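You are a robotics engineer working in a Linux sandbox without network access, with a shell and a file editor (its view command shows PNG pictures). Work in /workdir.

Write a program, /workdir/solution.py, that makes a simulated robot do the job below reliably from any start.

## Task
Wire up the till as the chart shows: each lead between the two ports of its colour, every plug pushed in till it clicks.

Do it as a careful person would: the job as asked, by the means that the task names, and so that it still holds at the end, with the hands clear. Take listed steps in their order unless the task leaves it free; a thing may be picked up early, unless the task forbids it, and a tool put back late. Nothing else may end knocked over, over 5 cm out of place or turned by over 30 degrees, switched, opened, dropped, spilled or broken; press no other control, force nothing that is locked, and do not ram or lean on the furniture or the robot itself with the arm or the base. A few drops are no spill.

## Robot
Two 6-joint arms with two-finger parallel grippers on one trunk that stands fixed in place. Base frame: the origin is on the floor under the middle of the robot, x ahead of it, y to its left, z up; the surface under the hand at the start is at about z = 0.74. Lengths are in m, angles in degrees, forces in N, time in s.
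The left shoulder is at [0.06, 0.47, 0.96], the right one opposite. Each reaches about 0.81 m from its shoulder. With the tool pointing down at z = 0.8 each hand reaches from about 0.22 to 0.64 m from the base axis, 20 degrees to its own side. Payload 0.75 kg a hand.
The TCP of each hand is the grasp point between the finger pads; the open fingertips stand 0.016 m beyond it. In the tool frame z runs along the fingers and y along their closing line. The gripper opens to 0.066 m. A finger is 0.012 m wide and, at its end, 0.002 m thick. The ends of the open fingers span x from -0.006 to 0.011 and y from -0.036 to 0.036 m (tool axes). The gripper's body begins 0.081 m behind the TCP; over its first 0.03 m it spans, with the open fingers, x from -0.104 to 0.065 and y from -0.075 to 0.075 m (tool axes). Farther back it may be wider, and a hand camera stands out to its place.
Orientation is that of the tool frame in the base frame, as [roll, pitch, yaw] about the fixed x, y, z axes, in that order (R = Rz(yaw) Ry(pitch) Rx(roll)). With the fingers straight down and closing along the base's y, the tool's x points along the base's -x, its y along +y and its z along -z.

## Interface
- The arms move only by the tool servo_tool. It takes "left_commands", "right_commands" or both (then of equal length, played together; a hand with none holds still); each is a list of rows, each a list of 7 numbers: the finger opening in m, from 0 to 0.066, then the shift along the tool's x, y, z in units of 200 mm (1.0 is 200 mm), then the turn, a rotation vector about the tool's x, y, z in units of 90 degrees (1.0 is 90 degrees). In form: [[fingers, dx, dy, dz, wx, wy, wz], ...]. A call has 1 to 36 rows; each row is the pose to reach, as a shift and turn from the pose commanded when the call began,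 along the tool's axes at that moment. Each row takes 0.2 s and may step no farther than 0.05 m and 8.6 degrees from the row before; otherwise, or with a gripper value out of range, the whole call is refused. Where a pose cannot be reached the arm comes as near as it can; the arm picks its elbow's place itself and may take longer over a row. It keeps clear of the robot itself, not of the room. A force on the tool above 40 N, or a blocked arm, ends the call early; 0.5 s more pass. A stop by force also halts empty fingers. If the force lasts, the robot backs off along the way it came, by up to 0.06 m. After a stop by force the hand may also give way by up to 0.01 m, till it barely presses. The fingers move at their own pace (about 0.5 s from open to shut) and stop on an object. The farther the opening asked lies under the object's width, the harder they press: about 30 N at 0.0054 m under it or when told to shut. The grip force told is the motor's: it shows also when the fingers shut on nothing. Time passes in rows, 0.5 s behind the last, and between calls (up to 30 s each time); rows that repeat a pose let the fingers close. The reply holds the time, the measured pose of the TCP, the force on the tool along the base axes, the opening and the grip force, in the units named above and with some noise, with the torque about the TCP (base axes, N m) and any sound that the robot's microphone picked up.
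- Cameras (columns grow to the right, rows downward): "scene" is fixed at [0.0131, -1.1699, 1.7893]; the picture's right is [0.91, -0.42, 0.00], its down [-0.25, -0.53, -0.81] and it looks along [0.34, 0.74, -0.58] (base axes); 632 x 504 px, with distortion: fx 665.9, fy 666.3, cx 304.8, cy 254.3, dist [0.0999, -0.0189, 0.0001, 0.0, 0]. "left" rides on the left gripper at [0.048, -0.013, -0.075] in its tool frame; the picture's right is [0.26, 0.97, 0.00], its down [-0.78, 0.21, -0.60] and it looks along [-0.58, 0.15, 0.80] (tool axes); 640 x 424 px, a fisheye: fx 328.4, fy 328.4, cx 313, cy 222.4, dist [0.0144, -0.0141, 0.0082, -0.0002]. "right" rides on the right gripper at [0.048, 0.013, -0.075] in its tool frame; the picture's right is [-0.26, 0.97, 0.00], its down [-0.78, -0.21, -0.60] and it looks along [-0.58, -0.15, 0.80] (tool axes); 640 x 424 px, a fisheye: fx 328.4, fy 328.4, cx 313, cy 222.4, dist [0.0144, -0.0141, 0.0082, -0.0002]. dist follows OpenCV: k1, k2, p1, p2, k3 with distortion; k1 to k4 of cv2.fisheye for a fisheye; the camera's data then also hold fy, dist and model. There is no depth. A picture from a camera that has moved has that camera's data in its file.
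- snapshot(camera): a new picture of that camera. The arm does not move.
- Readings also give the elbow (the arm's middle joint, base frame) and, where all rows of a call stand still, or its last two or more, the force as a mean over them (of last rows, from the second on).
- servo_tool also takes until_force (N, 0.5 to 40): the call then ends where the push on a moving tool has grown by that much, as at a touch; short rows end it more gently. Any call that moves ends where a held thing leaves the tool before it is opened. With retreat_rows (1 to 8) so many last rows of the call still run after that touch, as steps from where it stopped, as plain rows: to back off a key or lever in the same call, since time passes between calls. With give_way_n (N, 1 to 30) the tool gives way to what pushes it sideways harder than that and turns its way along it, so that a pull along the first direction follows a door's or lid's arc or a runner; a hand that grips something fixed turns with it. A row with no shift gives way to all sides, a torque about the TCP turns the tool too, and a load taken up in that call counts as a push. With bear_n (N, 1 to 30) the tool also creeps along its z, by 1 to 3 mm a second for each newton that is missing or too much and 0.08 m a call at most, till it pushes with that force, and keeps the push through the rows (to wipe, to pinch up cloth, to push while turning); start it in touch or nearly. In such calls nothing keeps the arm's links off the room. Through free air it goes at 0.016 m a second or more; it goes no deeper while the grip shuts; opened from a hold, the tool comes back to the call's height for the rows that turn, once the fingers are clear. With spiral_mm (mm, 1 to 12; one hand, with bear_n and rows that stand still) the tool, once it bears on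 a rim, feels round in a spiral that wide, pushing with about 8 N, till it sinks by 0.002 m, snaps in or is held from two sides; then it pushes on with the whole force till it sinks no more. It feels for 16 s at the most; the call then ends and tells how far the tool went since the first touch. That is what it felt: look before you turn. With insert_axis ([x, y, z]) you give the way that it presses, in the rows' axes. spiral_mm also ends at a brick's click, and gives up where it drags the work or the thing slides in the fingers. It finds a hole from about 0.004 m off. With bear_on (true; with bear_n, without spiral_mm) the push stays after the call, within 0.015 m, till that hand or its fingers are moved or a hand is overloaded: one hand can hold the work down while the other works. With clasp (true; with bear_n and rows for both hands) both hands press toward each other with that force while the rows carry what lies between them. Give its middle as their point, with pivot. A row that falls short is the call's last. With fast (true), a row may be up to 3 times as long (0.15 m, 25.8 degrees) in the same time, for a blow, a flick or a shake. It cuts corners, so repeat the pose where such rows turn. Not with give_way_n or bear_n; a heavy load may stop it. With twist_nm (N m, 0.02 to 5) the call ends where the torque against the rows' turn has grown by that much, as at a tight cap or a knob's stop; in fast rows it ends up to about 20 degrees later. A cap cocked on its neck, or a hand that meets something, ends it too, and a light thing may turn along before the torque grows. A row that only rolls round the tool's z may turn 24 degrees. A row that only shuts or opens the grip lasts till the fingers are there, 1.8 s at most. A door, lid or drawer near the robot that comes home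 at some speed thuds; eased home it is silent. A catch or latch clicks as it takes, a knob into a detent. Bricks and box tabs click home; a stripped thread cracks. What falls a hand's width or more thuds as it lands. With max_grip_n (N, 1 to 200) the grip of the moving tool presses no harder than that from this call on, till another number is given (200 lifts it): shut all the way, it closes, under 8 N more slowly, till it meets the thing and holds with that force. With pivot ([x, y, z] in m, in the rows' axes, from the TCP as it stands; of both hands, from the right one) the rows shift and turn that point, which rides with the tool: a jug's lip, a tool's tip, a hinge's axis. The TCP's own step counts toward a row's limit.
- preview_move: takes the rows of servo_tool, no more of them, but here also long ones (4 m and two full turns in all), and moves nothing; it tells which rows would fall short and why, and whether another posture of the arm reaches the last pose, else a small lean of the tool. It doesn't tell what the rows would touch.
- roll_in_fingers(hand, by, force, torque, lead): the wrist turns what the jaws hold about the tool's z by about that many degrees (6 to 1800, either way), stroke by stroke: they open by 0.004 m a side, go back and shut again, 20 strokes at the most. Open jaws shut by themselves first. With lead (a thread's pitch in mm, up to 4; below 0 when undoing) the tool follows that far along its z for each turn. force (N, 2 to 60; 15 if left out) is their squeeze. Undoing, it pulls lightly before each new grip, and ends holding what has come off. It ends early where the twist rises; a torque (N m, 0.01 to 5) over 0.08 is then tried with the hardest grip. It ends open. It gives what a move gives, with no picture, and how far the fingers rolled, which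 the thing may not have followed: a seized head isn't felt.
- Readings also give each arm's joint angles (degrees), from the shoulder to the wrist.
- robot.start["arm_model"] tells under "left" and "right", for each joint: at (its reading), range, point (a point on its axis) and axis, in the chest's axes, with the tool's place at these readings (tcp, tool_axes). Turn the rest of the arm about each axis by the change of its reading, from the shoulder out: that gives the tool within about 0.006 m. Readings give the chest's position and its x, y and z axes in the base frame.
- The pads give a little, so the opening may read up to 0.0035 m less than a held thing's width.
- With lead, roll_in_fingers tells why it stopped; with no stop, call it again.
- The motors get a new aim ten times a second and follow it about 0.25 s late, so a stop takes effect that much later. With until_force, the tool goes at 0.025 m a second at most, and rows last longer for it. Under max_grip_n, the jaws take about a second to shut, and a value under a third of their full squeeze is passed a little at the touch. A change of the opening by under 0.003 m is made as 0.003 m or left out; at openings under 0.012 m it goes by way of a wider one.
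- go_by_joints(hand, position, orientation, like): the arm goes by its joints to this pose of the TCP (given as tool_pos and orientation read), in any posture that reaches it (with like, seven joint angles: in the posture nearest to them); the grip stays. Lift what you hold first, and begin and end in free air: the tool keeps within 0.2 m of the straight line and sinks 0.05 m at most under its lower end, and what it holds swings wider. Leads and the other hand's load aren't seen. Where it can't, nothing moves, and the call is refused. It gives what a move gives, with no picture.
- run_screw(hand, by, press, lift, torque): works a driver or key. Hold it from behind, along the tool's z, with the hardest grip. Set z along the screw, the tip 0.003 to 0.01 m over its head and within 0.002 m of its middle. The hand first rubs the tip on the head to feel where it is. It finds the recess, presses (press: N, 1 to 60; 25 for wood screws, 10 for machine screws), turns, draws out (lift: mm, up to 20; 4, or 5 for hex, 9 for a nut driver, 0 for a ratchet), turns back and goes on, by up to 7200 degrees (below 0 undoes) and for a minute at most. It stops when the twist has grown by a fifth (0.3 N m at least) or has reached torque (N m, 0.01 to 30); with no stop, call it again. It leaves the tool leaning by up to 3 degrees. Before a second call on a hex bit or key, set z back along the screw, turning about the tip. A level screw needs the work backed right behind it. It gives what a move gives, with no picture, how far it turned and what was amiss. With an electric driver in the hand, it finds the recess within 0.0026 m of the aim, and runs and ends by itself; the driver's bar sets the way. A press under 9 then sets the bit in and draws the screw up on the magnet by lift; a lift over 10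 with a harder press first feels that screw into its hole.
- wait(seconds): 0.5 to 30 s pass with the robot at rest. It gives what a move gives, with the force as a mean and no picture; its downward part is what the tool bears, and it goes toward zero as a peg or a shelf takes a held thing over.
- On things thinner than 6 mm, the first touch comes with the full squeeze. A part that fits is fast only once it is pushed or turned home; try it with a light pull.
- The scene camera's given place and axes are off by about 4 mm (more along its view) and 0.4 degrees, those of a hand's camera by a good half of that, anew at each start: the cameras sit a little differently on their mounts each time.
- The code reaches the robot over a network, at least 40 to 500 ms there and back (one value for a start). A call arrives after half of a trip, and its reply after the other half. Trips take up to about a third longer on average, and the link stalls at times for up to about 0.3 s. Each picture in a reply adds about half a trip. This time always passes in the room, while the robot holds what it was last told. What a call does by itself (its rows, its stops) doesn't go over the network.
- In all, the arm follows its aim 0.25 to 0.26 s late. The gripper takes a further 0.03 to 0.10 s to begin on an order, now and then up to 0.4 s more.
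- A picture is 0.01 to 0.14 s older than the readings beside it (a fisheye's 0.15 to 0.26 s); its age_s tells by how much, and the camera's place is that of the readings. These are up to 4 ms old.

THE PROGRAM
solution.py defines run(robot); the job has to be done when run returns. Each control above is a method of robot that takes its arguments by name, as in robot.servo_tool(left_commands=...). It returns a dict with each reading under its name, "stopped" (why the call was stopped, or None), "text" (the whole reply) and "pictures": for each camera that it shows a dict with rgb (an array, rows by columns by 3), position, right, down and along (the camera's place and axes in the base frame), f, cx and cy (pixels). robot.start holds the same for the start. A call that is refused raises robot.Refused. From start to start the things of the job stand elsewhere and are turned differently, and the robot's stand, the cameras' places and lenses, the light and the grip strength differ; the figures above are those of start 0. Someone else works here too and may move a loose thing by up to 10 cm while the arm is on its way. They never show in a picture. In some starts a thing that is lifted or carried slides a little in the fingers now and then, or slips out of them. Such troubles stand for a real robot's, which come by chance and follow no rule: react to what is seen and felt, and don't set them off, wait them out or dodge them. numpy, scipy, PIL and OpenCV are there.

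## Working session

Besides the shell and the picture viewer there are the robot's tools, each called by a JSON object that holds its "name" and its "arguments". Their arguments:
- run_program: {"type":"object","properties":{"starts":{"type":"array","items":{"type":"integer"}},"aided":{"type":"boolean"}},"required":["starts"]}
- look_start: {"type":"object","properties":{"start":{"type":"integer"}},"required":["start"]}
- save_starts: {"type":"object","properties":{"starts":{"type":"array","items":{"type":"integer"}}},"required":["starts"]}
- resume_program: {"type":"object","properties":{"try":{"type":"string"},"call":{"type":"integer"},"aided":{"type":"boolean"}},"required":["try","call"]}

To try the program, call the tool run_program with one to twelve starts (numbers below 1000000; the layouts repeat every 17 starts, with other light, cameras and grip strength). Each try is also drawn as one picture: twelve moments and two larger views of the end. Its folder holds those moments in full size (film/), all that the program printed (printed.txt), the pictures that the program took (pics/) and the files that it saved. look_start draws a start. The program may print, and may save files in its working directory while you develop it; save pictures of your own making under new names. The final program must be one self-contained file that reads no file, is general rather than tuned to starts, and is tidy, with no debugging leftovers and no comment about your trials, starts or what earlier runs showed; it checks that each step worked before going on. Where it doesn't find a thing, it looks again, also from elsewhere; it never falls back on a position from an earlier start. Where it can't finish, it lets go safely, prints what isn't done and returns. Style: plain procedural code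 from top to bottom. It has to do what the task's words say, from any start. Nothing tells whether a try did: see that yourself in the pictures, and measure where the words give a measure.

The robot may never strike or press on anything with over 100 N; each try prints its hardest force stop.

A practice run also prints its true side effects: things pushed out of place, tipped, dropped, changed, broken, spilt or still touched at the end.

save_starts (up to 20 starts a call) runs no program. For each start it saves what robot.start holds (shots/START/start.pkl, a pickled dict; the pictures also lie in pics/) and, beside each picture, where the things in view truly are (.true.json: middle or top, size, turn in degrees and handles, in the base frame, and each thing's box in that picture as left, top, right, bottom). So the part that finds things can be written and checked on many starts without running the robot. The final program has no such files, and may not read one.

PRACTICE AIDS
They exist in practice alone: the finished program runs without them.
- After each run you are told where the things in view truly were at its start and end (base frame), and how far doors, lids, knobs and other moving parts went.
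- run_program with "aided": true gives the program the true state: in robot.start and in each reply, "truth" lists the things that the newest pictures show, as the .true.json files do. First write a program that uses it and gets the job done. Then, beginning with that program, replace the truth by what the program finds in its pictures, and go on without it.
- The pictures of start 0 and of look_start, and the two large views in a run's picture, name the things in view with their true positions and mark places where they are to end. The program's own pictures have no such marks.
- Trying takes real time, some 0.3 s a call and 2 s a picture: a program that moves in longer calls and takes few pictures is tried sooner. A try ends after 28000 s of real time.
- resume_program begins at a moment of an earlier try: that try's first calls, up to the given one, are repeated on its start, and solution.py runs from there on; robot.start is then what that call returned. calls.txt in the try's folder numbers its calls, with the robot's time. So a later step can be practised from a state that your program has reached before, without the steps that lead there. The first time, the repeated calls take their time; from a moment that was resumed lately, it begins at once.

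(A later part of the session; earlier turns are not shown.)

{"name": "resume_program", "arguments": {"try": "013_start0", "call": 249, "aided": true}}

```text
start 0: the program ran to its end; ended at 562 s after 33 calls; force stops 0; side effects: none; picture: runs/032_start0/film.png
truly, at the start (base frame, m): yellow lead middle [0.45, 0.235, 0.743]; yellow plug middle [0.405, 0.101, 0.746], turned 164.0 degrees; yellow plug middle [0.451, 0.087, 0.746], turned 164.0 degrees; red lead middle [0.376, 0.342, 0.743]; red plug middle [0.338, 0.202, 0.746], turned 174.0 degrees; red plug middle [0.386, 0.197, 0.746], turned 175.0 degrees; blue lead middle [0.28, -0.233, 0.743]; blue plug middle [0.259, -0.089, 0.746], turned -1.0 degrees; blue plug middle [0.307, -0.09, 0.746], turned -1.0 degrees; green lead middle [0.364, -0.125, 0.743]; green plug middle [0.276, -0.01, 0.746], turned 26.0 degrees; green plug middle [0.319, 0.011, 0.746], turned 26.0 degrees; receipt printer middle [0.582, 0.152, 0.807], turned -90.0 degrees; till computer middle [0.619, -0.083, 0.868], turned -90.0 degrees
truly, at the end (base frame, m): yellow lead middle [0.45, 0.235, 0.743]; yellow plug middle [0.405, 0.101, 0.746], turned 164.0 degrees; yellow plug middle [0.451, 0.087, 0.746], turned 164.0 degrees; red lead middle [0.324, 0.203, 0.751]; red plug middle [0.369, 0.085, 0.746], turned -127.0 degrees; red plug middle [0.476, 0.151, 0.784], turned -89.0 degrees; blue lead middle [0.275, -0.233, 0.743]; blue plug middle [0.259, -0.089, 0.746], turned -1.0 degrees; blue plug middle [0.305, -0.091, 0.747], turned -3.0 degrees; green lead middle [0.334, -0.17, 0.743]; green plug middle [0.279, -0.013, 0.746], turned 28.0 degrees; green plug middle [0.379, -0.265, 0.746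], turned 180.0 degrees; receipt printer middle [0.582, 0.152, 0.807], turned -90.0 degrees; till computer middle [0.619, -0.083, 0.868], turned -90.0 degrees; cash drawer middle [0.638, 0.382, 0.785], turned -91.0 degrees; counter scale middle [0.572, -0.367, 0.788], turned -115.0 degrees
[0] t=489.5 plug_in left printer red room 26
[3]    check_load -> True [ 1.   0.2 11.9] tilt 25.2 side False firm True w 0.0118
[3]    check_port -> True [494.8 149.4 785.9] [ 0.   0.  -0.5] tip [-44.3  -2.7   5.4]
[5]    check_load -> True [ 1.   0.2 11.9] tilt 25.4 side False firm True w 0.0118
[5]    check_port -> True [495.6 150.  785.6] [ 0.   0.  -0.9] tip [-27.4   0.3   2.1]
[15]    TOUCH printer red left 0.7,-0.5,0.1(2.1) => None
   [24] !! stopped=None heard=snap []
[24]    PRESS printer red left 1.1(-3/4) 1.8(-1/4) 2.0(1/3) ~3.5(-5/2) ~4.8(-9/1) ~5.3(-6/3) ~6.5(-9/0) ~7.8(-9/2) ~8.6(-6/3) [ 8.6 -0.3 -0.5] [ 3.  4. -2.] 13 => True
          TRUE depth 9.0 y -1.0 z 0.784 plug yaw 1.0 tilt 92 dev [0.582, 0.152] 0.0
[30]    plug_in -> True
TRUE depth 9.0 y -1.0 z 0.784 plug yaw 1.0 tilt 92 dev [0.582, 0.152] 0.0
[31] t=556.0 find_again printer[525.1 120.5 785.6] [ 0.   0.  10.6]
[33]    MOVED printer yellow [506.7 218.8 785.6] [ 0.   0.  10.6] -> [494.5 199.1 785.8] [-0.  -0.   0.4]
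[33]    find_again -> [495.3  99.1 785.8] [0.  0.  0.4]
```

```bash
cd /workdir && ls && wc -l src/* && cat src/a_head.py src/g_main.py src/f_act.py
```

```text
__pycache__
dev
out
pics
runs
shots
solution.py
src
start0
  224 src/a_head.py
  350 src/b_vision.py
  118 src/c_motion.py
  177 src/d_world.py
  141 src/e_plan.py
  306 src/f_act.py
   77 src/g_main.py
 1393 total
"""Wire up the till: each of the four leads goes between the two ports of its colour."""
import itertools

import cv2
import numpy as np
from scipy import ndimage
from scipy.optimize import least_squares
from scipy.spatial.transform import Rotation

HANDS = ("left", "right")
COLOURS = ("yellow", "red", "blue", "green")
TABLE_Z = 0.74
PORT_Z = 0.7853
RAD = np.pi / 180

# A plug's frame lies in the middle of its body: x toward the tip, y across its wide side.
BODY = {"yellow": (0.015, 0.0085, 0.0065), "red": (0.015, 0.0065, 0.0065),
        "blue": (0.015, 0.0085, 0.0065), "green": (0.015, 0.0105, 0.0065)}
TIP = {"yellow": 0.013, "red": 0.010, "blue": 0.009, "green": 0.009}
ROUNDING = 0.0023
BOOT = (0.010, 0.0046, 0.003)  # length, radius at the body, radius at the cord

# A port's frame lies in the middle of its coloured plate: x into the device, z up.
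PLATE = (0.01485, 0.01085, 0.0036)  # half width, half height, corner radius
HOLE = {"yellow": (0.0073, 0.0054, 0.0002), "red": (0.0038, 0.0039, 0.0037),
        "blue": (0.0073, 0.0037, 0.0002), "green": (0.0084, 0.0038, 0.0002)}

# The devices from left to right, as on the chart. Ports: how far left of the middle of the face they lie.
# Boxes: from and to behind the face, half width, top.
DEVICES = {"cash drawer": {"ports": {"yellow": -0.085}, "boxes": [(0, 0.285, 0.125, 0.83)]},
           "printer": {"ports": {"yellow": 0.05, "red": 0.0, "blue": -0.05},
                       "boxes": [(0, 0.18, 0.08, 0.825), (0.032, 0.15, 0.066, 0.865)]},
           "till": {"ports": {"blue": 0.07, "red": 0.0, "green": -0.07},
                    "boxes": [(0, 0.2, 0.12, 0.822), (0.115, 0.2, 0.12, 1.0)]},
           "scale": {"ports": {"green": 0.055}, "boxes": [(0, 0.2, 0.105, 0.836)]}}
DECK = (0.174, 0.838)  # front edge and top of the deck that carries the arms

WOOD = np.array([130.0, 104.0, 72.0])
HUE = {"yellow": (41, 66, 0.55), "red": (-18, 13, 0.42),  # from, to, least saturation
       "blue": (205, 240, 0.42), "green": (110, 165, 0.36)}
TINT = {"yellow": (0, 1, -1.2), "red": (1, -1.15, 0), "blue": (-0.5, -0.5, 1), "green": (-1, 1, 0)}

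# By how much each joint reads beyond its aim after turning up, and after turning down.
LAG = np.array([[-0.14, -0.55, -0.42, -0.04, -0.05, -0.1], [0.14, 1.55, 0.4, 0.04, 0.22, 0.1]]) * RAD
STIFFNESS = np.array([170, 200, 370, 75, 160, 20])  # N m per radian
JOINT_RANGE = np.array([[-170, -100, 28, -110, 10, -168], [170, 67, 170, 110, 122, 168]])

PAD = np.array([0.003, 0.0, 0.012])  # the spot between the fingertips that holds a plug, in the tool's frame
FINGER_EDGE = np.array([[-0.031, 0.0076, -0.06], [0, 0, 0.016]])  # the far edge of a shut finger, as the camera sees it
MARGIN = 5  # pixels beside a finger's edge that are not trusted
# Points on the outside of the gripper's rail, far block, camera and wrist, in the tool's frame.
GRIPPER = np.array([*itertools.product((-0.024, 0, 0.022), np.linspace(-0.075, 0.075, 11), (-0.08, -0.1)),
                    *itertools.product((-0.104, -0.08, -0.055), (-0.023, 0, 0.023), (-0.098, -0.138)),
                    *itertools.product((0.04, 0.065), (-0.025, 0, 0.025), (-0.068, -0.09)),
                    *itertools.product((-0.03, 0.03), (-0.03, 0.03), (-0.13, -0.17, -0.21))])
# The same for a finger, its y counted from its pad, beginning with the four corners of its tip.
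FINGER = np.array([(x, y, 0.016 - t) for t in (0, 0.008, 0.016, 0.024, 0.033, 0.042, 0.052, 0.063, 0.075)
                   for y in (0, min(0.002 + 0.42 * t, 0.028))
                   for x in np.linspace(-min(0.002 + 0.42 * t, 0.029), min(0.008 + 0.35 * t, 0.029), 5 if y and t else 2)])
WIGGLE = 5 * RAD
SIDE = {"left": 1, "right": -1}
ORDER = ("yellow", "green", "red", "blue")

# Where the left hand looks from (x, y, z, heading, tilt); the right hand's posts are their mirror images.
POSTS = [(0.28, 0.03, 0.96, 0, -10), (0.31, 0.02, 0.88, -10, 20), (0.33, -0.02, 0.93, 60, 0),
         (0.33, 0.28, 0.93, -60, 0), (0.31, 0.28, 0.88, 10, 20), (0.28, 0.25, 0.96, 0, -10),
         (0.3, 0.15, 0.9, 0, 25), (0.3, 0.36, 0.92, 20, 10), (0.26, 0.15, 0.93, 30, -20), (0.33, 0.14, 0.9, -30, 0)]
# Where the tip is aimed across a port, try after try.
AIM_OFFSETS = [(0, 0), (0, 0), (0, 0.0012), (0, -0.0012), (0.0012, 0), (-0.0012, 0), (0, 0.0022), (0, -0.0022)]

ARM = {}
FACES = {}  # each device's face, as a frame like that of a port
PORTS = [{"device": name, "colour": colour, "offset": offset, "wired": False, "lost": False, "tries": 0}
         for name, device in DEVICES.items() for colour, offset in device["ports"].items()]
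LOOSE = {colour: [] for colour in COLOURS}  # the plugs on the table, the latest seen first
CELL = 0.002
GRID = np.stack(np.meshgrid(np.arange(0.1, 0.7, CELL), np.arange(-0.6, 0.6, CELL), TABLE_Z + 0.002, indexing="ij"), -1)[:, :, 0]
CORDS = np.zeros(GRID.shape[:2], int)  # for each cell of the table: 0, or the number of the colour lying there
MISSES = []  # grips that have failed, with the pose of the plug
HEARD = []


# ---------------------------------------------------------------- geometry

def rot_x(a):
    c, s = np.cos(a), np.sin(a)
    return np.array([[1, 0, 0], [0, c, -s], [0, s, c]])


def rot_y(a):
    c, s = np.cos(a), np.sin(a)
    return np.array([[c, 0, s], [0, 1, 0], [-s, 0, c]])


def rot_z(a):
    c, s = np.cos(a), np.sin(a)
    return np.array([[c, -s, 0], [s, c, 0], [0, 0, 1]])


def frame(place=(0, 0, 0), turn=np.eye(3)):
    pose = np.eye(4)
    pose[:3, :3], pose[:3, 3] = turn, place
    return pose


def twist_frame(twist):
    return frame(twist[:3], cv2.Rodrigues(np.array(twist[3:], float))[0])


def frame_twist(pose):
    return np.r_[pose[:3, 3], Rotation.from_matrix(pose[:3, :3]).as_rotvec()]


def inverse(pose):
    return frame(-pose[:3, 3] @ pose[:3, :3], pose[:3, :3].T)


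def shifted(pose, shift):
    """The pose moved along the base axes."""
    return frame(pose[:3, 3] + shift, pose[:3, :3])


def apply(pose, points):
    return points @ pose[:3, :3].T + pose[:3, 3]


def heading(pose):
    return np.arctan2(pose[1, 0], pose[0, 0])


def gap(a, b):
    return np.linalg.norm(a[:3, 3] - b[:3, 3])


def unit(v):
    return v / (np.linalg.norm(v, axis=-1, keepdims=True) + 1e-12)


# ---------------------------------------------------------------- the arms' kinematics

def read_pose(reply, hand):
    turn = Rotation.from_euler("xyz", reply[hand + "_orientation"], degrees=True)
    return frame(reply[hand + "_tool_pos"], turn.as_matrix())


def camera_pose(picture):
    u, _, v = np.linalg.svd(np.array([picture["right"], picture["down"], picture["along"]]).T)
    return frame(picture["position"], u @ v)


def set_up_arm(start, hand):
    model = start["arm_model"][hand]
    shoulder, elbow, wrist = np.array(model["point"])[[1, 3, 5]]
    upper = elbow - shoulder
    arm = ARM[hand] = {
        "sign": np.sign(model["axis"][0][2]),
        "shoulder": shoulder + start["chest position"],
        "upper": np.linalg.norm(upper),
        "fore": np.linalg.norm(wrist - elbow),
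        "tool": np.linalg.norm(model["tcp"] - wrist),
        "crank": np.arctan2(np.hypot(*upper[:2]), upper[2]) - model["at"][1] * RAD,
        "errors": np.zeros(17),
        "gain": wood_gain(start["pictures"][hand]["rgb"]),
        "opening": 0.066,
        "width": 0.066,
        "load": None,
        "aim": read_pose(start, hand),
        "way": np.ones(6)}
    arm["mount"] = inverse(arm["aim"]) @ camera_pose(start["pictures"][hand])
    arm["joints"] = joints_for(hand, arm["aim"])


def pose_for(hand, q):
    arm = ARM[hand]
    s, turn = arm["sign"], rot_z(arm["sign"] * q[0])
    place = arm["shoulder"] + (turn @ rot_y(q[1] + arm["crank"]))[:, 2] * arm["upper"]
    turn = turn @ rot_y(q[1] + q[2])
    place = place + turn[:, 2] * arm["fore"]
    turn = turn @ rot_z(s * q[3]) @ rot_y(q[4]) @ rot_z(s * q[5])
    return frame(place + turn[:, 2] * arm["tool"], turn)


def joints_for(hand, pose):
    """Joint angles with the elbow up; beyond its reach the arm is stretched toward the pose."""
    arm = ARM[hand]
    s, a, b = arm["sign"], arm["upper"], arm["fore"]
    wrist = pose[:3, 3] - pose[:3, 2] * arm["tool"] - arm["shoulder"]
    waist = np.arctan2(wrist[1], wrist[0])
    bend = np.arccos(np.clip((wrist @ wrist - a * a - b * b) / (2 * a * b), -1, 1))
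    lean = np.arctan2(np.hypot(*wrist[:2]), wrist[2]) - np.arctan2(b * np.sin(bend), a + b * np.cos(bend))
    m = (rot_z(waist) @ rot_y(lean + bend)).T @ pose[:3, :3]
    return np.array([s * waist, lean - arm["crank"], bend + arm["crank"], s * np.arctan2(m[1, 2], m[0, 2]),
                     np.arccos(np.clip(m[2, 2], -1, 1)), s * np.arctan2(m[2, 1], -m[2, 0])])


def base_error(hand, errors):
    shoulder = frame(ARM[hand]["shoulder"])
    return shoulder @ twist_frame(np.r_[errors[12:], 0]) @ inverse(shoulder)


def true_tool(hand, q=None, errors=None):
    """Where the tool really is at these readings. The errors: 6 joint offsets, 6 of the camera's mount, 5 of the base."""
    q = ARM[hand]["joints"] if q is None else q
    errors = ARM[hand]["errors"] if errors is None else errors
    return base_error(hand, errors) @ pose_for(hand, q + errors[:6])


def true_camera(hand, q, errors=None):
    errors = ARM[hand]["errors"] if errors is None else errors
    return true_tool(hand, q, errors) @ ARM[hand]["mount"] @ twist_frame(errors[6:12])


def jacobian(hand, point):
    """How a point in the tool's frame moves with each joint."""
    q = ARM[hand]["joints"]
    return np.array([apply(true_tool(hand, q + d), point) - apply(true_tool(hand), point) for d in np.eye(6) * 1e-5]).T / 1e-5


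def readings_for(hand, pose):
    """What the joints read when the tool really is at this pose."""
    errors = ARM[hand]["errors"]
    return joints_for(hand, inverse(base_error(hand, errors)) @ pose) - errors[:6]


# ---------------------------------------------------------------- the job

def urgency(plug):
    """A plug that lies close before a device is best taken while the ports above it are still empty."""
    return np.clip(150 * (0.09 - clearance(plug["pose"][None, :3, 3], device_boxes())), 0, 6)


def next_plug(robot, rounds):
    """The plug to take next, and the grip for it: easy ones first, and a lead that is begun before the others."""
    open_colours = [colour for colour in COLOURS if empty_ports(colour)]
    ranks = {colour: 2.5 * len(empty_ports(colour)) + 0.5 * ORDER.index(colour) + 2 * max(0, rounds[colour] - 4)
             for colour in open_colours}
    first = min(ranks, key=ranks.get)
    if not LOOSE[first]:
        rounds[first] += 1
        search(robot, first)
    choices = [(ranks[colour] + grip["cost"] - urgency(plug), plug, grip) for colour in open_colours for plug in LOOSE[colour]
               for grip in [choose_grip(plug)] if grip]
    if not choices:
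        LOOSE[first].clear()
        raise RuntimeError("no plug can be taken")
    return min(choices, key=lambda choice: choice[0])[1:]


def empty_hands(robot):
    """After a mishap: a plug that is still held is laid down, and both hands come up clear of things."""
    for hand, arm in ARM.items():
        if arm["load"] and arm["width"] < 0.003:
            arm["load"] = None
        if true_tool(hand)[2, 3] < 0.8:
            ease_off(robot, hand)
            if not arm["load"] and arm["opening"] == 0:
                set_fingers(robot, hand, arm["width"] + 0.012)
            if arm["load"]:
                go_straight(robot, hand, shifted(true_tool(hand), -0.03 * (true_tool(hand) @ arm["load"]["pose"])[:3, 0]))
            draw_back(robot, hand, 0.045)
        if arm["load"]:
            lay_down(robot, hand)
        arm["opening"] = max(arm["opening"], 0.03)


def wire_up(robot):
    rounds = dict.fromkeys(COLOURS, 0)
    for _ in range(40):
        if all(port["wired"] for port in PORTS):
            return
        try:
            empty_hands(robot)
            for port in PORTS:
                if port["lost"]:
                    find_again(robot, port)
            plug, grip = next_plug(robot, rounds)
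            rounds[plug["colour"]] += 1
            pick(robot, plug, grip)
            for port in ports_in_reach(grip["hand"])[:1]:
                plug_in(robot, grip["hand"], port)
        except (RuntimeError, robot.Refused) as trouble:
            print(f"Trying again: {trouble}.")


def job(robot):
    for hand in HANDS:
        set_up_arm(robot.start, hand)
    try:
        survey(robot)
        wire_up(robot)
    except (RuntimeError, robot.Refused) as trouble:
        print(f"Giving up: {trouble}.")
    try:
        empty_hands(robot)
        for hand in HANDS:
            take_turn(robot, hand)
    except (RuntimeError, robot.Refused) as trouble:
        print(f"The hands could not be cleared: {trouble}.")
    for port in PORTS:
        if not port["wired"]:
            print(f"Not done: the {port['colour']} port of the {port['device']} has no plug.")
# ---------------------------------------------------------------- looking for things

def view_from(robot, hand, place):
    take_turn(robot, hand)
    travel(robot, hand, post(hand, *place))
    return look(robot, hand)


def survey(robot):
    """Looks over the table with both hands' cameras, learns the arms' errors and finds the devices and the plugs."""
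    views = []
    for places in (POSTS[:6], POSTS[6:]):
        views += [view_from(robot, hand, place) for hand in HANDS[::-1] for place in places]
        marks = calibrate(views)
        if place_devices(marks, views):
            for view in views:
                take_in(view)
            return
    raise RuntimeError("the eight ports were not all found")


def search(robot, colour):
    """Looks from one post after another, near the colour's cord first, till one of its loose plugs shows."""
    cord = GRID[CORDS == COLOURS.index(colour) + 1]
    middle = np.median(cord, axis=0) if len(cord) else np.zeros(3)
    for hand, place in sorted(itertools.product(HANDS, POSTS), key=lambda p: gap(post(p[0], *p[1]), frame(middle))):
        take_in(view_from(robot, hand, place))
        if LOOSE[colour]:
            return
    raise RuntimeError(f"no loose {colour} plug was found")


def forget(plug):
    LOOSE[plug["colour"]] = [p for p in LOOSE[plug["colour"]] if gap(p["pose"], plug["pose"]) > 0.013]


def find_again(robot, port):
    """Looks at a device from before it, and then from the posts, till its port shows."""
    hand = min(HANDS, key=lambda hand: gap(port_pose(port), frame(ARM[hand]["shoulder"])))
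    x, y = port_pose(port)[:2, 3] * [1, SIDE[hand]]
    near = [(max(x - back, 0.3), y + aside, 0.88, 0, 35) for back in (0.12, 0.17) for aside in (0, 0.06, -0.06)]
    for place in [place for place in near if joint_room(readings_for(hand, post(hand, *place))) > 0] + POSTS:
        take_in(view_from(robot, hand, place))
        if not port["lost"]:
            return
    port["lost"] = False
    raise RuntimeError(f"the {port['colour']} port of the {port['device']} was not found again")


def sight(robot, hand, plug, swerve):
    """The plug as a new picture shows it, if it has not moved far or turned by more than so many degrees."""
    view, colour = look(robot, hand), plug["colour"]
    near = [p for p in take_in(view) if p["colour"] == colour and gap(p["pose"], plug["pose"]) < 0.02]
    seen = [p for p in near if p["pose"][:3, 0] @ plug["pose"][:3, 0] >= np.cos(swerve * RAD)]
    if seen:
        return min(seen, key=lambda p: gap(p["pose"], plug["pose"]))
    pose, rim = fit(view, colour, plug_rim, plug["pose"], (0.003, 0.003, 0.003, 3, 3, 3), (10, 7, 4, 3, 2, 1.5))
    if rim > 0.045 and plug_look(view, colour, pose)[0] > 0.55:
        return dict(plug, pose=pose)
    if not near:
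        forget(plug)
    raise RuntimeError(f"the {colour} plug is not where it was")


def squared(held, on_side):
    """A plug's pose in the tool's frame as shut fingers leave it: in the middle, with its sides along the pads."""
    pitch = np.arctan2(held[2, 0], -held[0, 0])
    return frame(held[:3, 3] * [1, 0, 1], tool_turn(0, pitch).T @ rot_x(on_side * np.pi / 2))


def without(view, colour, doubtful):
    """The view less these points of a colour's outline."""
    return dict(view, edges={colour: [part[~doubtful] for part in view["edges"][colour]]})


def off_finger(view, colour, side):
    """How many pixels each point of a colour's outline lies off that finger's edge, toward the other finger."""
    hand = view["hand"]
    ends = apply(inverse(view["camera"]) @ true_tool(hand, view["joints"]), (FINGER_EDGE + [0, ARM[hand]["width"] / 2, 0]) * [1, side, 1])
    return view["edges"][colour][0] @ unit(np.cross(*ends)) * -side * view["lens"]["f"]


def check_load(view):
    """Measures how the held plug sits in the fingers. False if the picture does not show that clearly."""
    arm = ARM[view["hand"]]
    load, tool, fits = arm["load"], true_tool(view["hand"], view["joints"]), []
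    colour, near = load["colour"], np.sign(arm["mount"][1, 3])
    if arm["width"] < 0.014:
        view = without(view, colour, off_finger(view, colour, near) < MARGIN)
    spread = np.array([0.003, 0.002, 0.003, 0.5, 5, 0.5])[[0, 2, 1, 3, 5, 4] if load["on_side"] else range(6)]
    for pitch, x, z in itertools.product((0, -12, 12, -25, 25, -40, 40), (0, -0.004, 0.004), (0, 0.004, -0.004)):
        slid = frame(PAD + [x, 0, z], rot_y(pitch * RAD)) @ frame(-PAD) @ squared(load["pose"], load["on_side"])
        pose, rim = fit(view, colour, plug_rim, tool @ slid, spread)
        body, boot, _ = plug_look(view, colour, pose)
        fits.append((rim + 0.03 * body + 0.02 * boot, pose))
        if fits[0][0] > 0.095:
            break
    merit, pose = max(fits, key=lambda f: f[0])
    if merit > 0.075:
        load["pose"] = inverse(tool) @ pose
    return merit > 0.075


def check_port(view, port):
    """Measures where the port is, by the part of its rim that neither the fingers nor the held plug cut off.
    False if the picture does not show it near its place."""
    colour, fits = port["colour"], []
    camera = inverse(true_tool(view["hand"], view["joints"]) @ ARM[view["hand"]]["load"]["pose"]) @ view["camera"]
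    hidden = plug_rim(colour, camera[:3, 3], view["edges"][colour][0] @ camera[:3, :3].T)[0] < 0.0012
    view = without(view, colour, hidden | (np.minimum(off_finger(view, colour, 1), off_finger(view, colour, -1)) < MARGIN))
    for x, y in itertools.product((0, 0.006, -0.006), (0, 0.004, -0.004, 0.008, -0.008)):
        guess = port_pose(port) @ frame((x, y, 0))
        fits.append(fit(view, colour, plate_rim, guess, (0.005, 0.005, 0.001, 0.3, 0.3, 1)))
        if fits[0][1] > 0.06:
            break
    pose, rim = max(fits, key=lambda f: f[1])
    if rim > 0.035:
        sight_line = (pose - view["camera"])[:3, 3]
        note_port(port, shifted(pose, 0.5 * sight_line * (PORT_Z - pose[2, 3]) / min(sight_line[2], -0.04)))
    return rim > 0.035


# ---------------------------------------------------------------- handling a plug

def pick(robot, plug, grip):
    """Takes the plug off the table; the arm's load then tells how it is held."""
    hand, colour = grip["hand"], plug["colour"]
    arm = ARM[hand]
    take_turn(robot, hand)
    arm["opening"] = grip_opening(plug, grip)
    travel(robot, hand, backed(grasp_pose(plug, grip), 0.07))
    MISSES.append((plug["pose"], grip))
    plug = sight(robot, hand, plug, 180)
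    MISSES.pop()
    grip = choose_grip(plug, [hand])
    if grip is None:
        raise RuntimeError(f"the {hand} hand cannot take the {colour} plug")
    MISSES.append((plug["pose"], grip))
    arm["opening"] = grip_opening(plug, grip)
    if abs(frame_twist(inverse(true_tool(hand)) @ backed(grasp_pose(plug, grip), 0.07)) / np.repeat([0.015, 0.2], 3)).max() > 1:
        travel(robot, hand, backed(grasp_pose(plug, grip), 0.07))
    go_straight(robot, hand, backed(grasp_pose(plug, grip), 0.022))
    plug = sight(robot, hand, plug, 20)
    pose = grasp_pose(plug, grip)
    go_straight(robot, hand, backed(pose, 0.012), backed(pose, 0.004), step=0.006)
    for _ in range(3):
        if gap(true_tool(hand), pose) > 0.012:
            raise RuntimeError(f"the fingers do not get down to the {colour} plug")
        nudge(robot, hand, pose)
        if abs(apply(inverse(pose), true_tool(hand)[:3, 3]) / [0.002, 0.0015, 0.001]).max() < 1 or arm["force"][2] > 15:
            break
    set_fingers(robot, hand, 0.0)
    flat, edgewise = (abs(arm["width"] + 0.001 - 2 * half) < 0.0018 for half in BODY[colour][1:])
    by_boot = grip["along"] < -0.015 and 0.004 < arm["width"] < 0.011
    if not (flat or edgewise or by_boot):
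        let_go(robot, hand, max(arm["width"] + 0.008, grip_opening(plug, grip)))
        raise RuntimeError(f"the fingers did not shut on the {colour} plug alone")
    MISSES.pop()
    forget(plug)
    on_side = plug["on_side"] if by_boot else not flat
    arm["load"] = {"colour": colour, "on_side": on_side, "port": grip["port"], "firm": not by_boot,
                   "pose": squared(inverse(true_tool(hand)) @ plug["pose"], on_side)}
    go_straight(robot, hand, shifted(true_tool(hand), (0, 0, 0.055)))
    arm["load"]["firm"] &= check_load(look(robot, hand))


def let_go(robot, hand, opening):
    """Opens the fingers, draws them back and looks at what they have left."""
    ease_off(robot, hand)
    ARM[hand]["load"] = None
    set_fingers(robot, hand, opening)
    draw_back(robot, hand, 0.065)
    view = look(robot, hand)
    take_in(view)
    return view


def lay_down(robot, hand):
    """Lays the held plug flat on the table, where it is easy to take to its port."""
    arm = ARM[hand]
    load = arm["load"]
    rest = choose_rest(hand, load["colour"], load["pose"], load["on_side"], load["port"])
    if rest is None:
        raise RuntimeError(f"there is no place to lay the {load['colour']} plug")
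    travel(robot, hand, shifted(rest, (0, 0, 0.045)))
    go_straight(robot, hand, shifted(rest, (0, 0, 0.003)), step=0.012)
    nudge(robot, hand, rest)
    let_go(robot, hand, max(arm["width"], 2 * BODY[load["colour"]][1]) + 0.012)


def ports_in_reach(hand):
    """The empty ports that the held plug can go into, held as it is; the one it is meant for comes first."""
    load = ARM[hand]["load"]
    if not load["firm"] or load["on_side"] or load["pose"][0, 0] > -0.55 or load["pose"][2, 0] < 0.05:
        return []
    ports = [port for port in empty_ports(load["colour"]) if port_room(hand, port, load["pose"]) > -1]
    return sorted(ports, key=lambda port: port is not load["port"])


def held_tip(hand):
    """Where the held plug's tip is in the tool's frame."""
    load = ARM[hand]["load"]
    return apply(load["pose"], np.array([BODY[load["colour"]][0] + TIP[load["colour"]], 0, 0]))


def tip_in_port(hand, port):
    return apply(inverse(port_pose(port)) @ true_tool(hand), held_tip(hand))


def line_up(robot, hand, port, off):
    """Brings the plug up before the port, measuring both anew on the way. False if it has to be taken anew."""
    load = ARM[hand]["load"]
    travel(robot, hand, tool_at_port(port, load["pose"], -0.062, off + [0, 0.008]))
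    for depth, above in ((-0.042, 0.004), (-0.026, 0.002)):
        go_straight(robot, hand, tool_at_port(port, load["pose"], depth, off + [0, above]), step=0.008)
        view = look(robot, hand)
        load["firm"] = check_load(view)
        if not any(other is port for other in ports_in_reach(hand)):
            return False
        if not check_port(view, port):
            port["lost"] = True
            raise RuntimeError(f"the {port['colour']} port of the {port['device']} is not where it was")
    return True


def creep(robot, hand, port, shift):
    """Moves the aim by a shift along the port's axes.
    The shoulder and the elbow have much play, so they only ever turn the way that leads into the port."""
    arm, axes = ARM[hand], port_pose(port)[:3, :3]
    step, inward = (readings_for(hand, shifted(true_tool(hand), axes @ s)) - arm["joints"] for s in (shift, [0.001, 0, 0]))
    way = np.r_[np.sign(step[0]) if abs(step[0]) > 0.05 * RAD else arm["way"][0], np.sign(inward[1:3]), arm["way"][3:]]
    step[1:3] *= step[1:3] * way[1:3] > 0
    step += 0.6 * (way != arm["way"]) * way * (LAG[1] - LAG[0])
    arm["way"] = way
    step_aim(robot, hand, step)


def touch(robot, hand, port, off):
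    """Creeps along the port's axis by sight till the tip meets something."""
    arm = ARM[hand]
    free = [arm["force"]]
    while len(free) < 15 and (tip := tip_in_port(hand, port))[0] < -0.004:
        creep(robot, hand, port, [np.clip(-0.4 * tip[0], 0.002, 0.005), *0.6 * (off - tip[1:])])
        free.append(arm["force"])
    for _ in range(14):
        tip = tip_in_port(hand, port)
        if (np.median(free[-4:], axis=0) - arm["force"]) @ port_pose(port)[:3, 0] > 1.2 or tip[0] > 0.005:
            return
        creep(robot, hand, port, [0.001, *0.4 * (off - tip[1:])])


def twisted(hand, pose, angle):
    """The tool's pose turned about the line from the wrist to the held plug's tip: the big joints and the tip stay."""
    wrist = frame((0, 0, -ARM[hand]["tool"]))
    return pose @ wrist @ twist_frame(np.r_[0, 0, 0, angle * unit(held_tip(hand) - wrist[:3, 3])]) @ inverse(wrist)


def clicked():
    return any("snap" in sound for sound in HEARD)


def press(robot, hand, port):
    """Works the plug home with a light push and a wiggle, so that a light device does not slide away.
    The push grows only while the plug makes no headway. Tells whether it clicked."""
    arm, inward = ARM[hand], port_pose(port)[:3, 0]
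    push, moved, depth, gains = 1.5, 0.0, tip_in_port(hand, port)[0], []
    for _ in range(36):
        more = 1.5 if moved < 0.0005 else 0.0
        push += more
        step = readings_for(hand, shifted(true_tool(hand), inward * moved)) - arm["joints"]
        aim = pose_for(hand, joints_for(hand, arm["aim"]) + step + more * inward @ jacobian(hand, held_tip(hand)) / STIFFNESS)
        angles = [WIGGLE, WIGGLE, -WIGGLE, -WIGGLE] * (3 if push > 5 else 0)
        send(robot, hand, [twisted(hand, aim, angle) for angle in angles] + [aim] * 2)
        moved = max(0, tip_in_port(hand, port)[0] - depth)
        depth += moved
        gains += [moved] if angles else []
        blocked = push > 10 and sum(gains) < 0.003 and sum(gains[-2:]) < 0.0006
        if clicked() or blocked or sum(gains) > TIP[port["colour"]] + 0.007 or np.linalg.norm(arm["force"]) > 34:
            break
    return clicked()


def pull_out(robot, hand, port):
    here, outward = true_tool(hand), -port_pose(port)[:3, 0]
    count = 8 if tip_in_port(hand, port)[0] > 0.005 else 0
    wiggles = [twisted(hand, shifted(here, outward * 0.0015 * k), WIGGLE * (-1) ** k) for k in range(1, 2 * count)]
    go_straight(robot, hand, *wiggles, shifted(here, outward * 0.04), step=0.005)


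def plug_in(robot, hand, port):
    """Puts the held plug into the port, or backs away with it if that fails."""
    arm = ARM[hand]
    for _ in range(4):
        off = np.array(AIM_OFFSETS[port["tries"] % len(AIM_OFFSETS)])
        if not line_up(robot, hand, port, off):
            return
        port["tries"] += 1
        HEARD.clear()
        touch(robot, hand, port, off)
        press(robot, hand, port)
        ease_off(robot, hand)
        if clicked():
            port["wired"] = True
            let_go(robot, hand, arm["width"] + 0.011)
            return
        pull_out(robot, hand, port)
```

```bash
cd /workdir && cat src/c_motion.py src/d_world.py
```

```text
# ---------------------------------------------------------------- moving

def tool_turn(yaw, tilt, lean=0.0):
    """The fingers point down and by the tilt toward the heading; the camera looks that way from behind them."""
    return rot_z(yaw) @ rot_x(lean) @ rot_y(np.pi - tilt)


def backed(pose, distance):
    return pose @ frame((0, 0, -distance))


def joint_room(q):
    """By how many degrees the joints stay within their working range; below zero they do not."""
    return min((q / RAD - JOINT_RANGE[0]).min(), (JOINT_RANGE[1] - q / RAD).min())


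def between(a, b, step, turn):
    """Poses along the straight way from a to b, b included."""
    way = frame_twist(inverse(a) @ b)
    count = int(max(1, np.ceil(np.linalg.norm(way[:3]) / step), np.ceil(np.linalg.norm(way[3:]) / turn)))
    return [a @ twist_frame(way * k / count) for k in range(1, count + 1)]


def swing(a, b):
    """Readings along the way on which every joint turns evenly."""
    count = int(np.ceil(abs((b - a) * [1.3, 1.3, 1, 0.8, 0.8, 0.7]).max() / (4 * RAD))) + 1
    return [a + (b - a) * k / count for k in range(1, count + 1)]


def listen(reply):
    HEARD.append(str(reply.get("heard", "")))
    return reply


def trailing(arm, q):
    """By how much the joints read beyond their aims at this posture; the shoulder's share grows with the reach."""
    reach = arm["upper"] * np.sin(q[1] + arm["crank"]) + arm["fore"] * np.sin(q[1] + q[2])
    return np.where(arm["way"] > 0, *LAG) * [1, reach / 0.43, 1, 1, 1, 1]


def send(robot, hand, aims, **options):
    """Gives the motors these aims one after the other, in as many rows and calls as that takes."""
    arm = ARM[hand]
    aims = [pose for a, b in zip([arm["aim"]] + aims, aims) for pose in between(a, b, 0.047, 8 * RAD)]
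    for first in range(0, len(aims), 36):
        part = aims[first:first + 36]
        ways = [frame_twist(inverse(arm["aim"]) @ aim) for aim in part]
        rows = [[float(v) for v in (arm["opening"], *way[:3] / 0.2, *way[3:] / (np.pi / 2))] for way in ways]
        reply = listen(robot.servo_tool(**{hand + "_commands": rows}, **options))
        arm["joints"], arm["width"] = joints_for(hand, read_pose(reply, hand)), reply[hand + "_gripper_width"]
        arm["force"] = np.array(reply.get(hand + "_mean force", reply[hand + "_ft_force"]))
        if "the measured one" in reply["text"]:
            arm["aim"] = read_pose(reply, hand)
        elif reply["stopped"] or "out of reach" in reply["text"]:
            arm["aim"] = pose_for(hand, arm["joints"] - trailing(arm, arm["joints"]))
        else:
            arm["aim"] = part[-1]
            continue
        raise RuntimeError(f"the {hand} arm was held up")


def follow(robot, hand, path):
    """Takes the joints through these readings. Each joint trails its aim by its friction, so the aim runs ahead."""
    arm = ARM[hand]
    aim, last, turned, aims = joints_for(hand, arm["aim"]), arm["joints"], arm["joints"], []
    for q in path:
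        moves = abs(q - last) > 0.03 * RAD
        turned = np.where(moves & (np.sign(q - last) != arm["way"]), last, turned)
        arm["way"] = np.where(moves, np.sign(q - last), arm["way"])
        aim = np.where(moves, q - trailing(arm, q), aim)
        last = np.where(moves, q, last)
        aims.append(pose_for(hand, aim))
    send(robot, hand, aims + aims[-1:] * 2)
    # A joint that has just slid some way tells where its aim really is.
    slid = (arm["joints"] - turned) * arm["way"] > 0.3 * RAD
    arm["aim"] = pose_for(hand, np.where(slid, arm["joints"] - trailing(arm, arm["joints"]), aim))


def go_straight(robot, hand, *poses, step=0.02):
    stops = [true_tool(hand), *poses]
    follow(robot, hand, [readings_for(hand, pose) for a, b in zip(stops, stops[1:]) for pose in between(a, b, step, 6 * RAD)])


def draw_back(robot, hand, distance):
    """Lifts the hand along its fingers, or as near to that as the joints allow."""
    here = true_tool(hand)
    ways = [shifted(backed(here, share * distance), (0, 0, (1 - share) * distance)) for share in (1, 0.7, 0.35, 0)]
    go_straight(robot, hand, next((way for way in ways if joint_room(readings_for(hand, way)) > -2), ways[-1]))


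def step_aim(robot, hand, step, rows=3):
    send(robot, hand, [pose_for(hand, joints_for(hand, ARM[hand]["aim"]) + step)] * rows)


def nudge(robot, hand, pose):
    """A small step: the aim moves by what is missing, and through most of the play of a joint that has to turn back."""
    arm = ARM[hand]
    step = readings_for(hand, pose) - arm["joints"]
    back = (step * arm["way"] < 0) & (abs(step) > np.array([0.08, 0.1, 0.12, 0.6, 0.4, 0.6]) * RAD)
    arm["way"] = np.where(back, -arm["way"], arm["way"])
    step_aim(robot, hand, step + 0.7 * back * arm["way"] * (LAG[1] - LAG[0]))


def ease_off(robot, hand):
    """Takes the push off the tool without moving it."""
    arm = ARM[hand]
    send(robot, hand, [pose_for(hand, arm["joints"] - trailing(arm, arm["joints"]))] * 2)


def set_fingers(robot, hand, opening):
    ARM[hand]["opening"] = opening
    send(robot, hand, [ARM[hand]["aim"]] * 5)


def look(robot, hand):
    return make_view(hand, listen(robot.snapshot(camera=hand))["pictures"][hand])


# ---------------------------------------------------------------- what stands where

def port_pose(port):
    return FACES[port["device"]] @ frame((0, port["offset"], 0))


def note_port(port, pose):
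    FACES[port["device"]] = frame(pose[:3, 3], rot_z(heading(pose))) @ frame((0, -port["offset"], 0))


def empty_ports(colour):
    return [port for port in PORTS if port["colour"] == colour and not port["wired"]]


def seated(port):
    """The pose of a plug that is home in this port."""
    return port_pose(port) @ frame((-BODY[port["colour"]][0], 0, 0))


def plug_box(colour, pose):
    length = BODY[colour][0] + (TIP[colour] + BOOT[0]) / 2
    return pose @ frame(((TIP[colour] - BOOT[0]) / 2, 0, 0)), (length, *BODY[colour][1:])


def device_boxes():
    return [(face @ frame(((front + back) / 2, 0, top - 0.2 - PORT_Z)), ((back - front) / 2, half, 0.2))
            for name, face in FACES.items() for front, back, half, top in DEVICES[name]["boxes"]]


def obstacles(loose=()):
    """The boxes to keep clear of: the deck, the devices, the plugs in them and these loose plugs."""
    boxes = [(frame((DECK[0] - 0.5, 0, DECK[1] - 0.02)), (0.5, 1.0, 0.02))] + device_boxes()
    boxes += [plug_box(port["colour"], seated(port)) for port in PORTS if port["wired"]]
    return boxes + [plug_box(plug["colour"], plug["pose"]) for plug in loose]


def clearance(points, boxes):
    into = np.array([inverse(pose) for pose, _ in boxes])
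    local = points @ into[:, :3, :3].transpose(0, 2, 1) + into[:, None, :3, 3]
    return box_distance(local, np.array([half for _, half in boxes])[:, None], 0).min()


def finger_points(opening, count=None):
    finger = FINGER[:count] + [0, opening / 2, 0]
    return np.vstack([finger, finger * [1, -1, 1]])


def hand_points(opening):
    return np.vstack([finger_points(opening), GRIPPER])


def cords_at(points):
    cells = np.round((points[..., :2] - GRID[0, 0, :2]) / CELL).astype(int).clip(0, np.array(CORDS.shape) - 1)
    return CORDS[cells[..., 0], cells[..., 1]]


def on_open_table(view, plug):
    """False for what only seems to lie on the table: a spot inside a device, or one behind a plug that is home."""
    eye, place = view["camera"][:3, 3], plug["pose"][:3, 3]
    homes = [seated(port)[:3, 3] for port in PORTS if port["wired"] and port["colour"] == plug["colour"]]
    return (clearance(place[None], obstacles()[:1] + device_boxes()) > 0
            and all(np.linalg.norm(np.cross(home - eye, unit(place - eye))) > 0.012 for home in homes))


def is_gone(view, plug):
    """Whether a near view shows bare table where the plug was."""
    shape = plug_look(view, plug["colour"], plug["pose"])[2]
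    bare = view["wood"] & ~view["mask"][plug["colour"]]
    return gap(plug["pose"], view["camera"]) < 0.31 and shape.sum() > 50 and bare[shape].mean() > 0.8


def track_ports(view):
    """Moves the devices whose empty ports the view shows away from their places."""
    for colour in COLOURS:
        for pose in find_ports(view, colour):
            port = min((port for port in PORTS if port["colour"] == colour), key=lambda port: gap(port_pose(port), pose))
            off = gap(port_pose(port), pose)
            if gap(pose, view["camera"]) < 0.3 and off < 0.12 and not port["wired"]:
                if off > 0.008 or port["lost"]:
                    note_port(port, pose)
                port["lost"] = False


def take_in(view):
    """Brings the devices, the loose plugs and the map of the cords up to date. Gives the plugs that the view shows."""
    track_ports(view)
    shown, bodies = [], np.zeros(view["wood"].shape, bool)
    for colour in COLOURS:
        seen = [plug for plug in find_plugs(view, colour) if on_open_table(view, plug)]
        seen.sort(key=lambda plug: -plug["merit"])
        known = [plug for plug in LOOSE[colour] if not is_gone(view, plug)]
        LOOSE[colour] = []
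        for plug in [plug for plug in seen if gap(plug["pose"], view["camera"]) < 0.31] + known + seen:
            apart = all(gap(plug["pose"], other["pose"]) > 0.013 for other in LOOSE[colour])
            if apart and len(LOOSE[colour]) < len(empty_ports(colour)):
                LOOSE[colour].append(plug)
        for plug in LOOSE[colour]:
            bodies |= ndimage.binary_dilation(plug_look(view, colour, plug["pose"])[2], iterations=4)
        shown += seen
    local = apply(inverse(view["camera"]), GRID)
    pixels, near = to_pixels(view["lens"], local), np.linalg.norm(local, axis=-1) < 0.31
    CORDS[near & (sample(view["wood"] | bodies, pixels) > 0.5)] = 0
    for number, colour in enumerate(COLOURS, 1):
        CORDS[near & (sample(view["mask"][colour] & ~bodies, pixels) > 0.5)] = number
    return shown


def place_devices(marks, views):
    """Sets the devices' faces from the ports among the landmarks. False if they do not add up to the chart."""
    places = {}
    for colour in COLOURS:
        found = sorted((mark for mark in marks if mark["kind"] == ("port", colour)), key=lambda mark: -len(mark["sights"]))
        found = [mark_place(mark) for mark in found]
        pair = found[:1] + [place for place in found if np.linalg.norm(place - found[0]) > 0.04][:1]
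        if len(pair) < 2:
            return False
        for port, place in zip(empty_ports(colour), sorted(pair, key=lambda place: -place[1])):
            places[port["device"], colour] = place
    for name, device in DEVICES.items():
        spots = np.array([places[name, colour] for colour in device["ports"]])
        offsets = np.array(list(device["ports"].values()))
        if len(spots) > 1:
            yaw = np.arctan2(spots[-1, 0] - spots[0, 0], spots[0, 1] - spots[-1, 1])
        else:
            poses = [(gap(pose, view["camera"]), pose) for view in views for pose in find_ports(view, *device["ports"])
                     if np.linalg.norm(pose[:3, 3] - spots[0]) < 0.03]
            yaw = np.average([heading(pose) for _, pose in poses], weights=[far ** -4 for far, _ in poses]) if poses else 0.0
        middles = spots - offsets[:, None] * rot_z(yaw)[:, 1]
        if np.ptp(middles, axis=0).max() > 0.012:
            return False
        FACES[name] = frame([*middles.mean(axis=0)[:2], PORT_Z], rot_z(yaw))
    return True


# ---------------------------------------------------------------- routes

def post(hand, x, y, z, yaw, tilt):
    """A pose given for the left hand in metres and degrees, mirrored for the right one."""
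    return frame((x, y * SIDE[hand], z), tool_turn(yaw * SIDE[hand] * RAD, tilt * RAD))


def route_margin(hand, path):
    """How far (m) the gripper stays off things along these readings."""
    points, boxes = hand_points(max(ARM[hand]["opening"], ARM[hand]["width"])), obstacles()
    points = np.vstack([points, PAD + [[-0.028, 0, 0.012], [0.025, 0, 0]]]) if ARM[hand]["opening"] == 0 else points
    places = [apply(true_tool(hand, q), points) for q in path]
    return min(min(clearance(place, boxes), place[:, 2].min() - TABLE_Z - 0.02) for place in places)


def travel(robot, hand, goal):
    """Goes through free air by the lowest route that keeps clear of things."""
    arm, here = ARM[hand], true_tool(hand)
    last = readings_for(hand, goal)
    enough = min(0.025, route_margin(hand, [arm["joints"]]), route_margin(hand, [last])) - 0.003
    routes = []
    for inward, up in ((0, 0), (0, 0.025), (0.4, 0.025), (0, 0.06), (0.6, 0.06), (1, 0.11), (1, 0.17)):
        vias = [shifted(pose, (inward * (0.31 - pose[0, 3]), 0, np.clip(0.82 + up - pose[2, 3], 0, up))) for pose in (here, goal)]
        stops = [arm["joints"]] + [readings_for(hand, via) for via in vias if up] + [last]
        path = [q for a, b in zip(stops, stops[1:]) for q in swing(a, b)]
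        routes.append((route_margin(hand, path), path))
        if routes[-1][0] >= enough and all(joint_room(q) > -3 for q in stops[1:]):
            break
    else:
        margin, path = max(routes, key=lambda route: route[0])
        if margin < min(0, enough):
            raise RuntimeError(f"the {hand} arm has no free route")
    follow(robot, hand, path)


def take_turn(robot, hand):
    """Parks the other arm, so that this one has the table to itself."""
    other = HANDS[1 - HANDS.index(hand)]
    parked = post(other, 0.28, 0.46, 1.0, 0, 0)
    if gap(true_tool(other), parked) > 0.05:
        travel(robot, other, parked)
```

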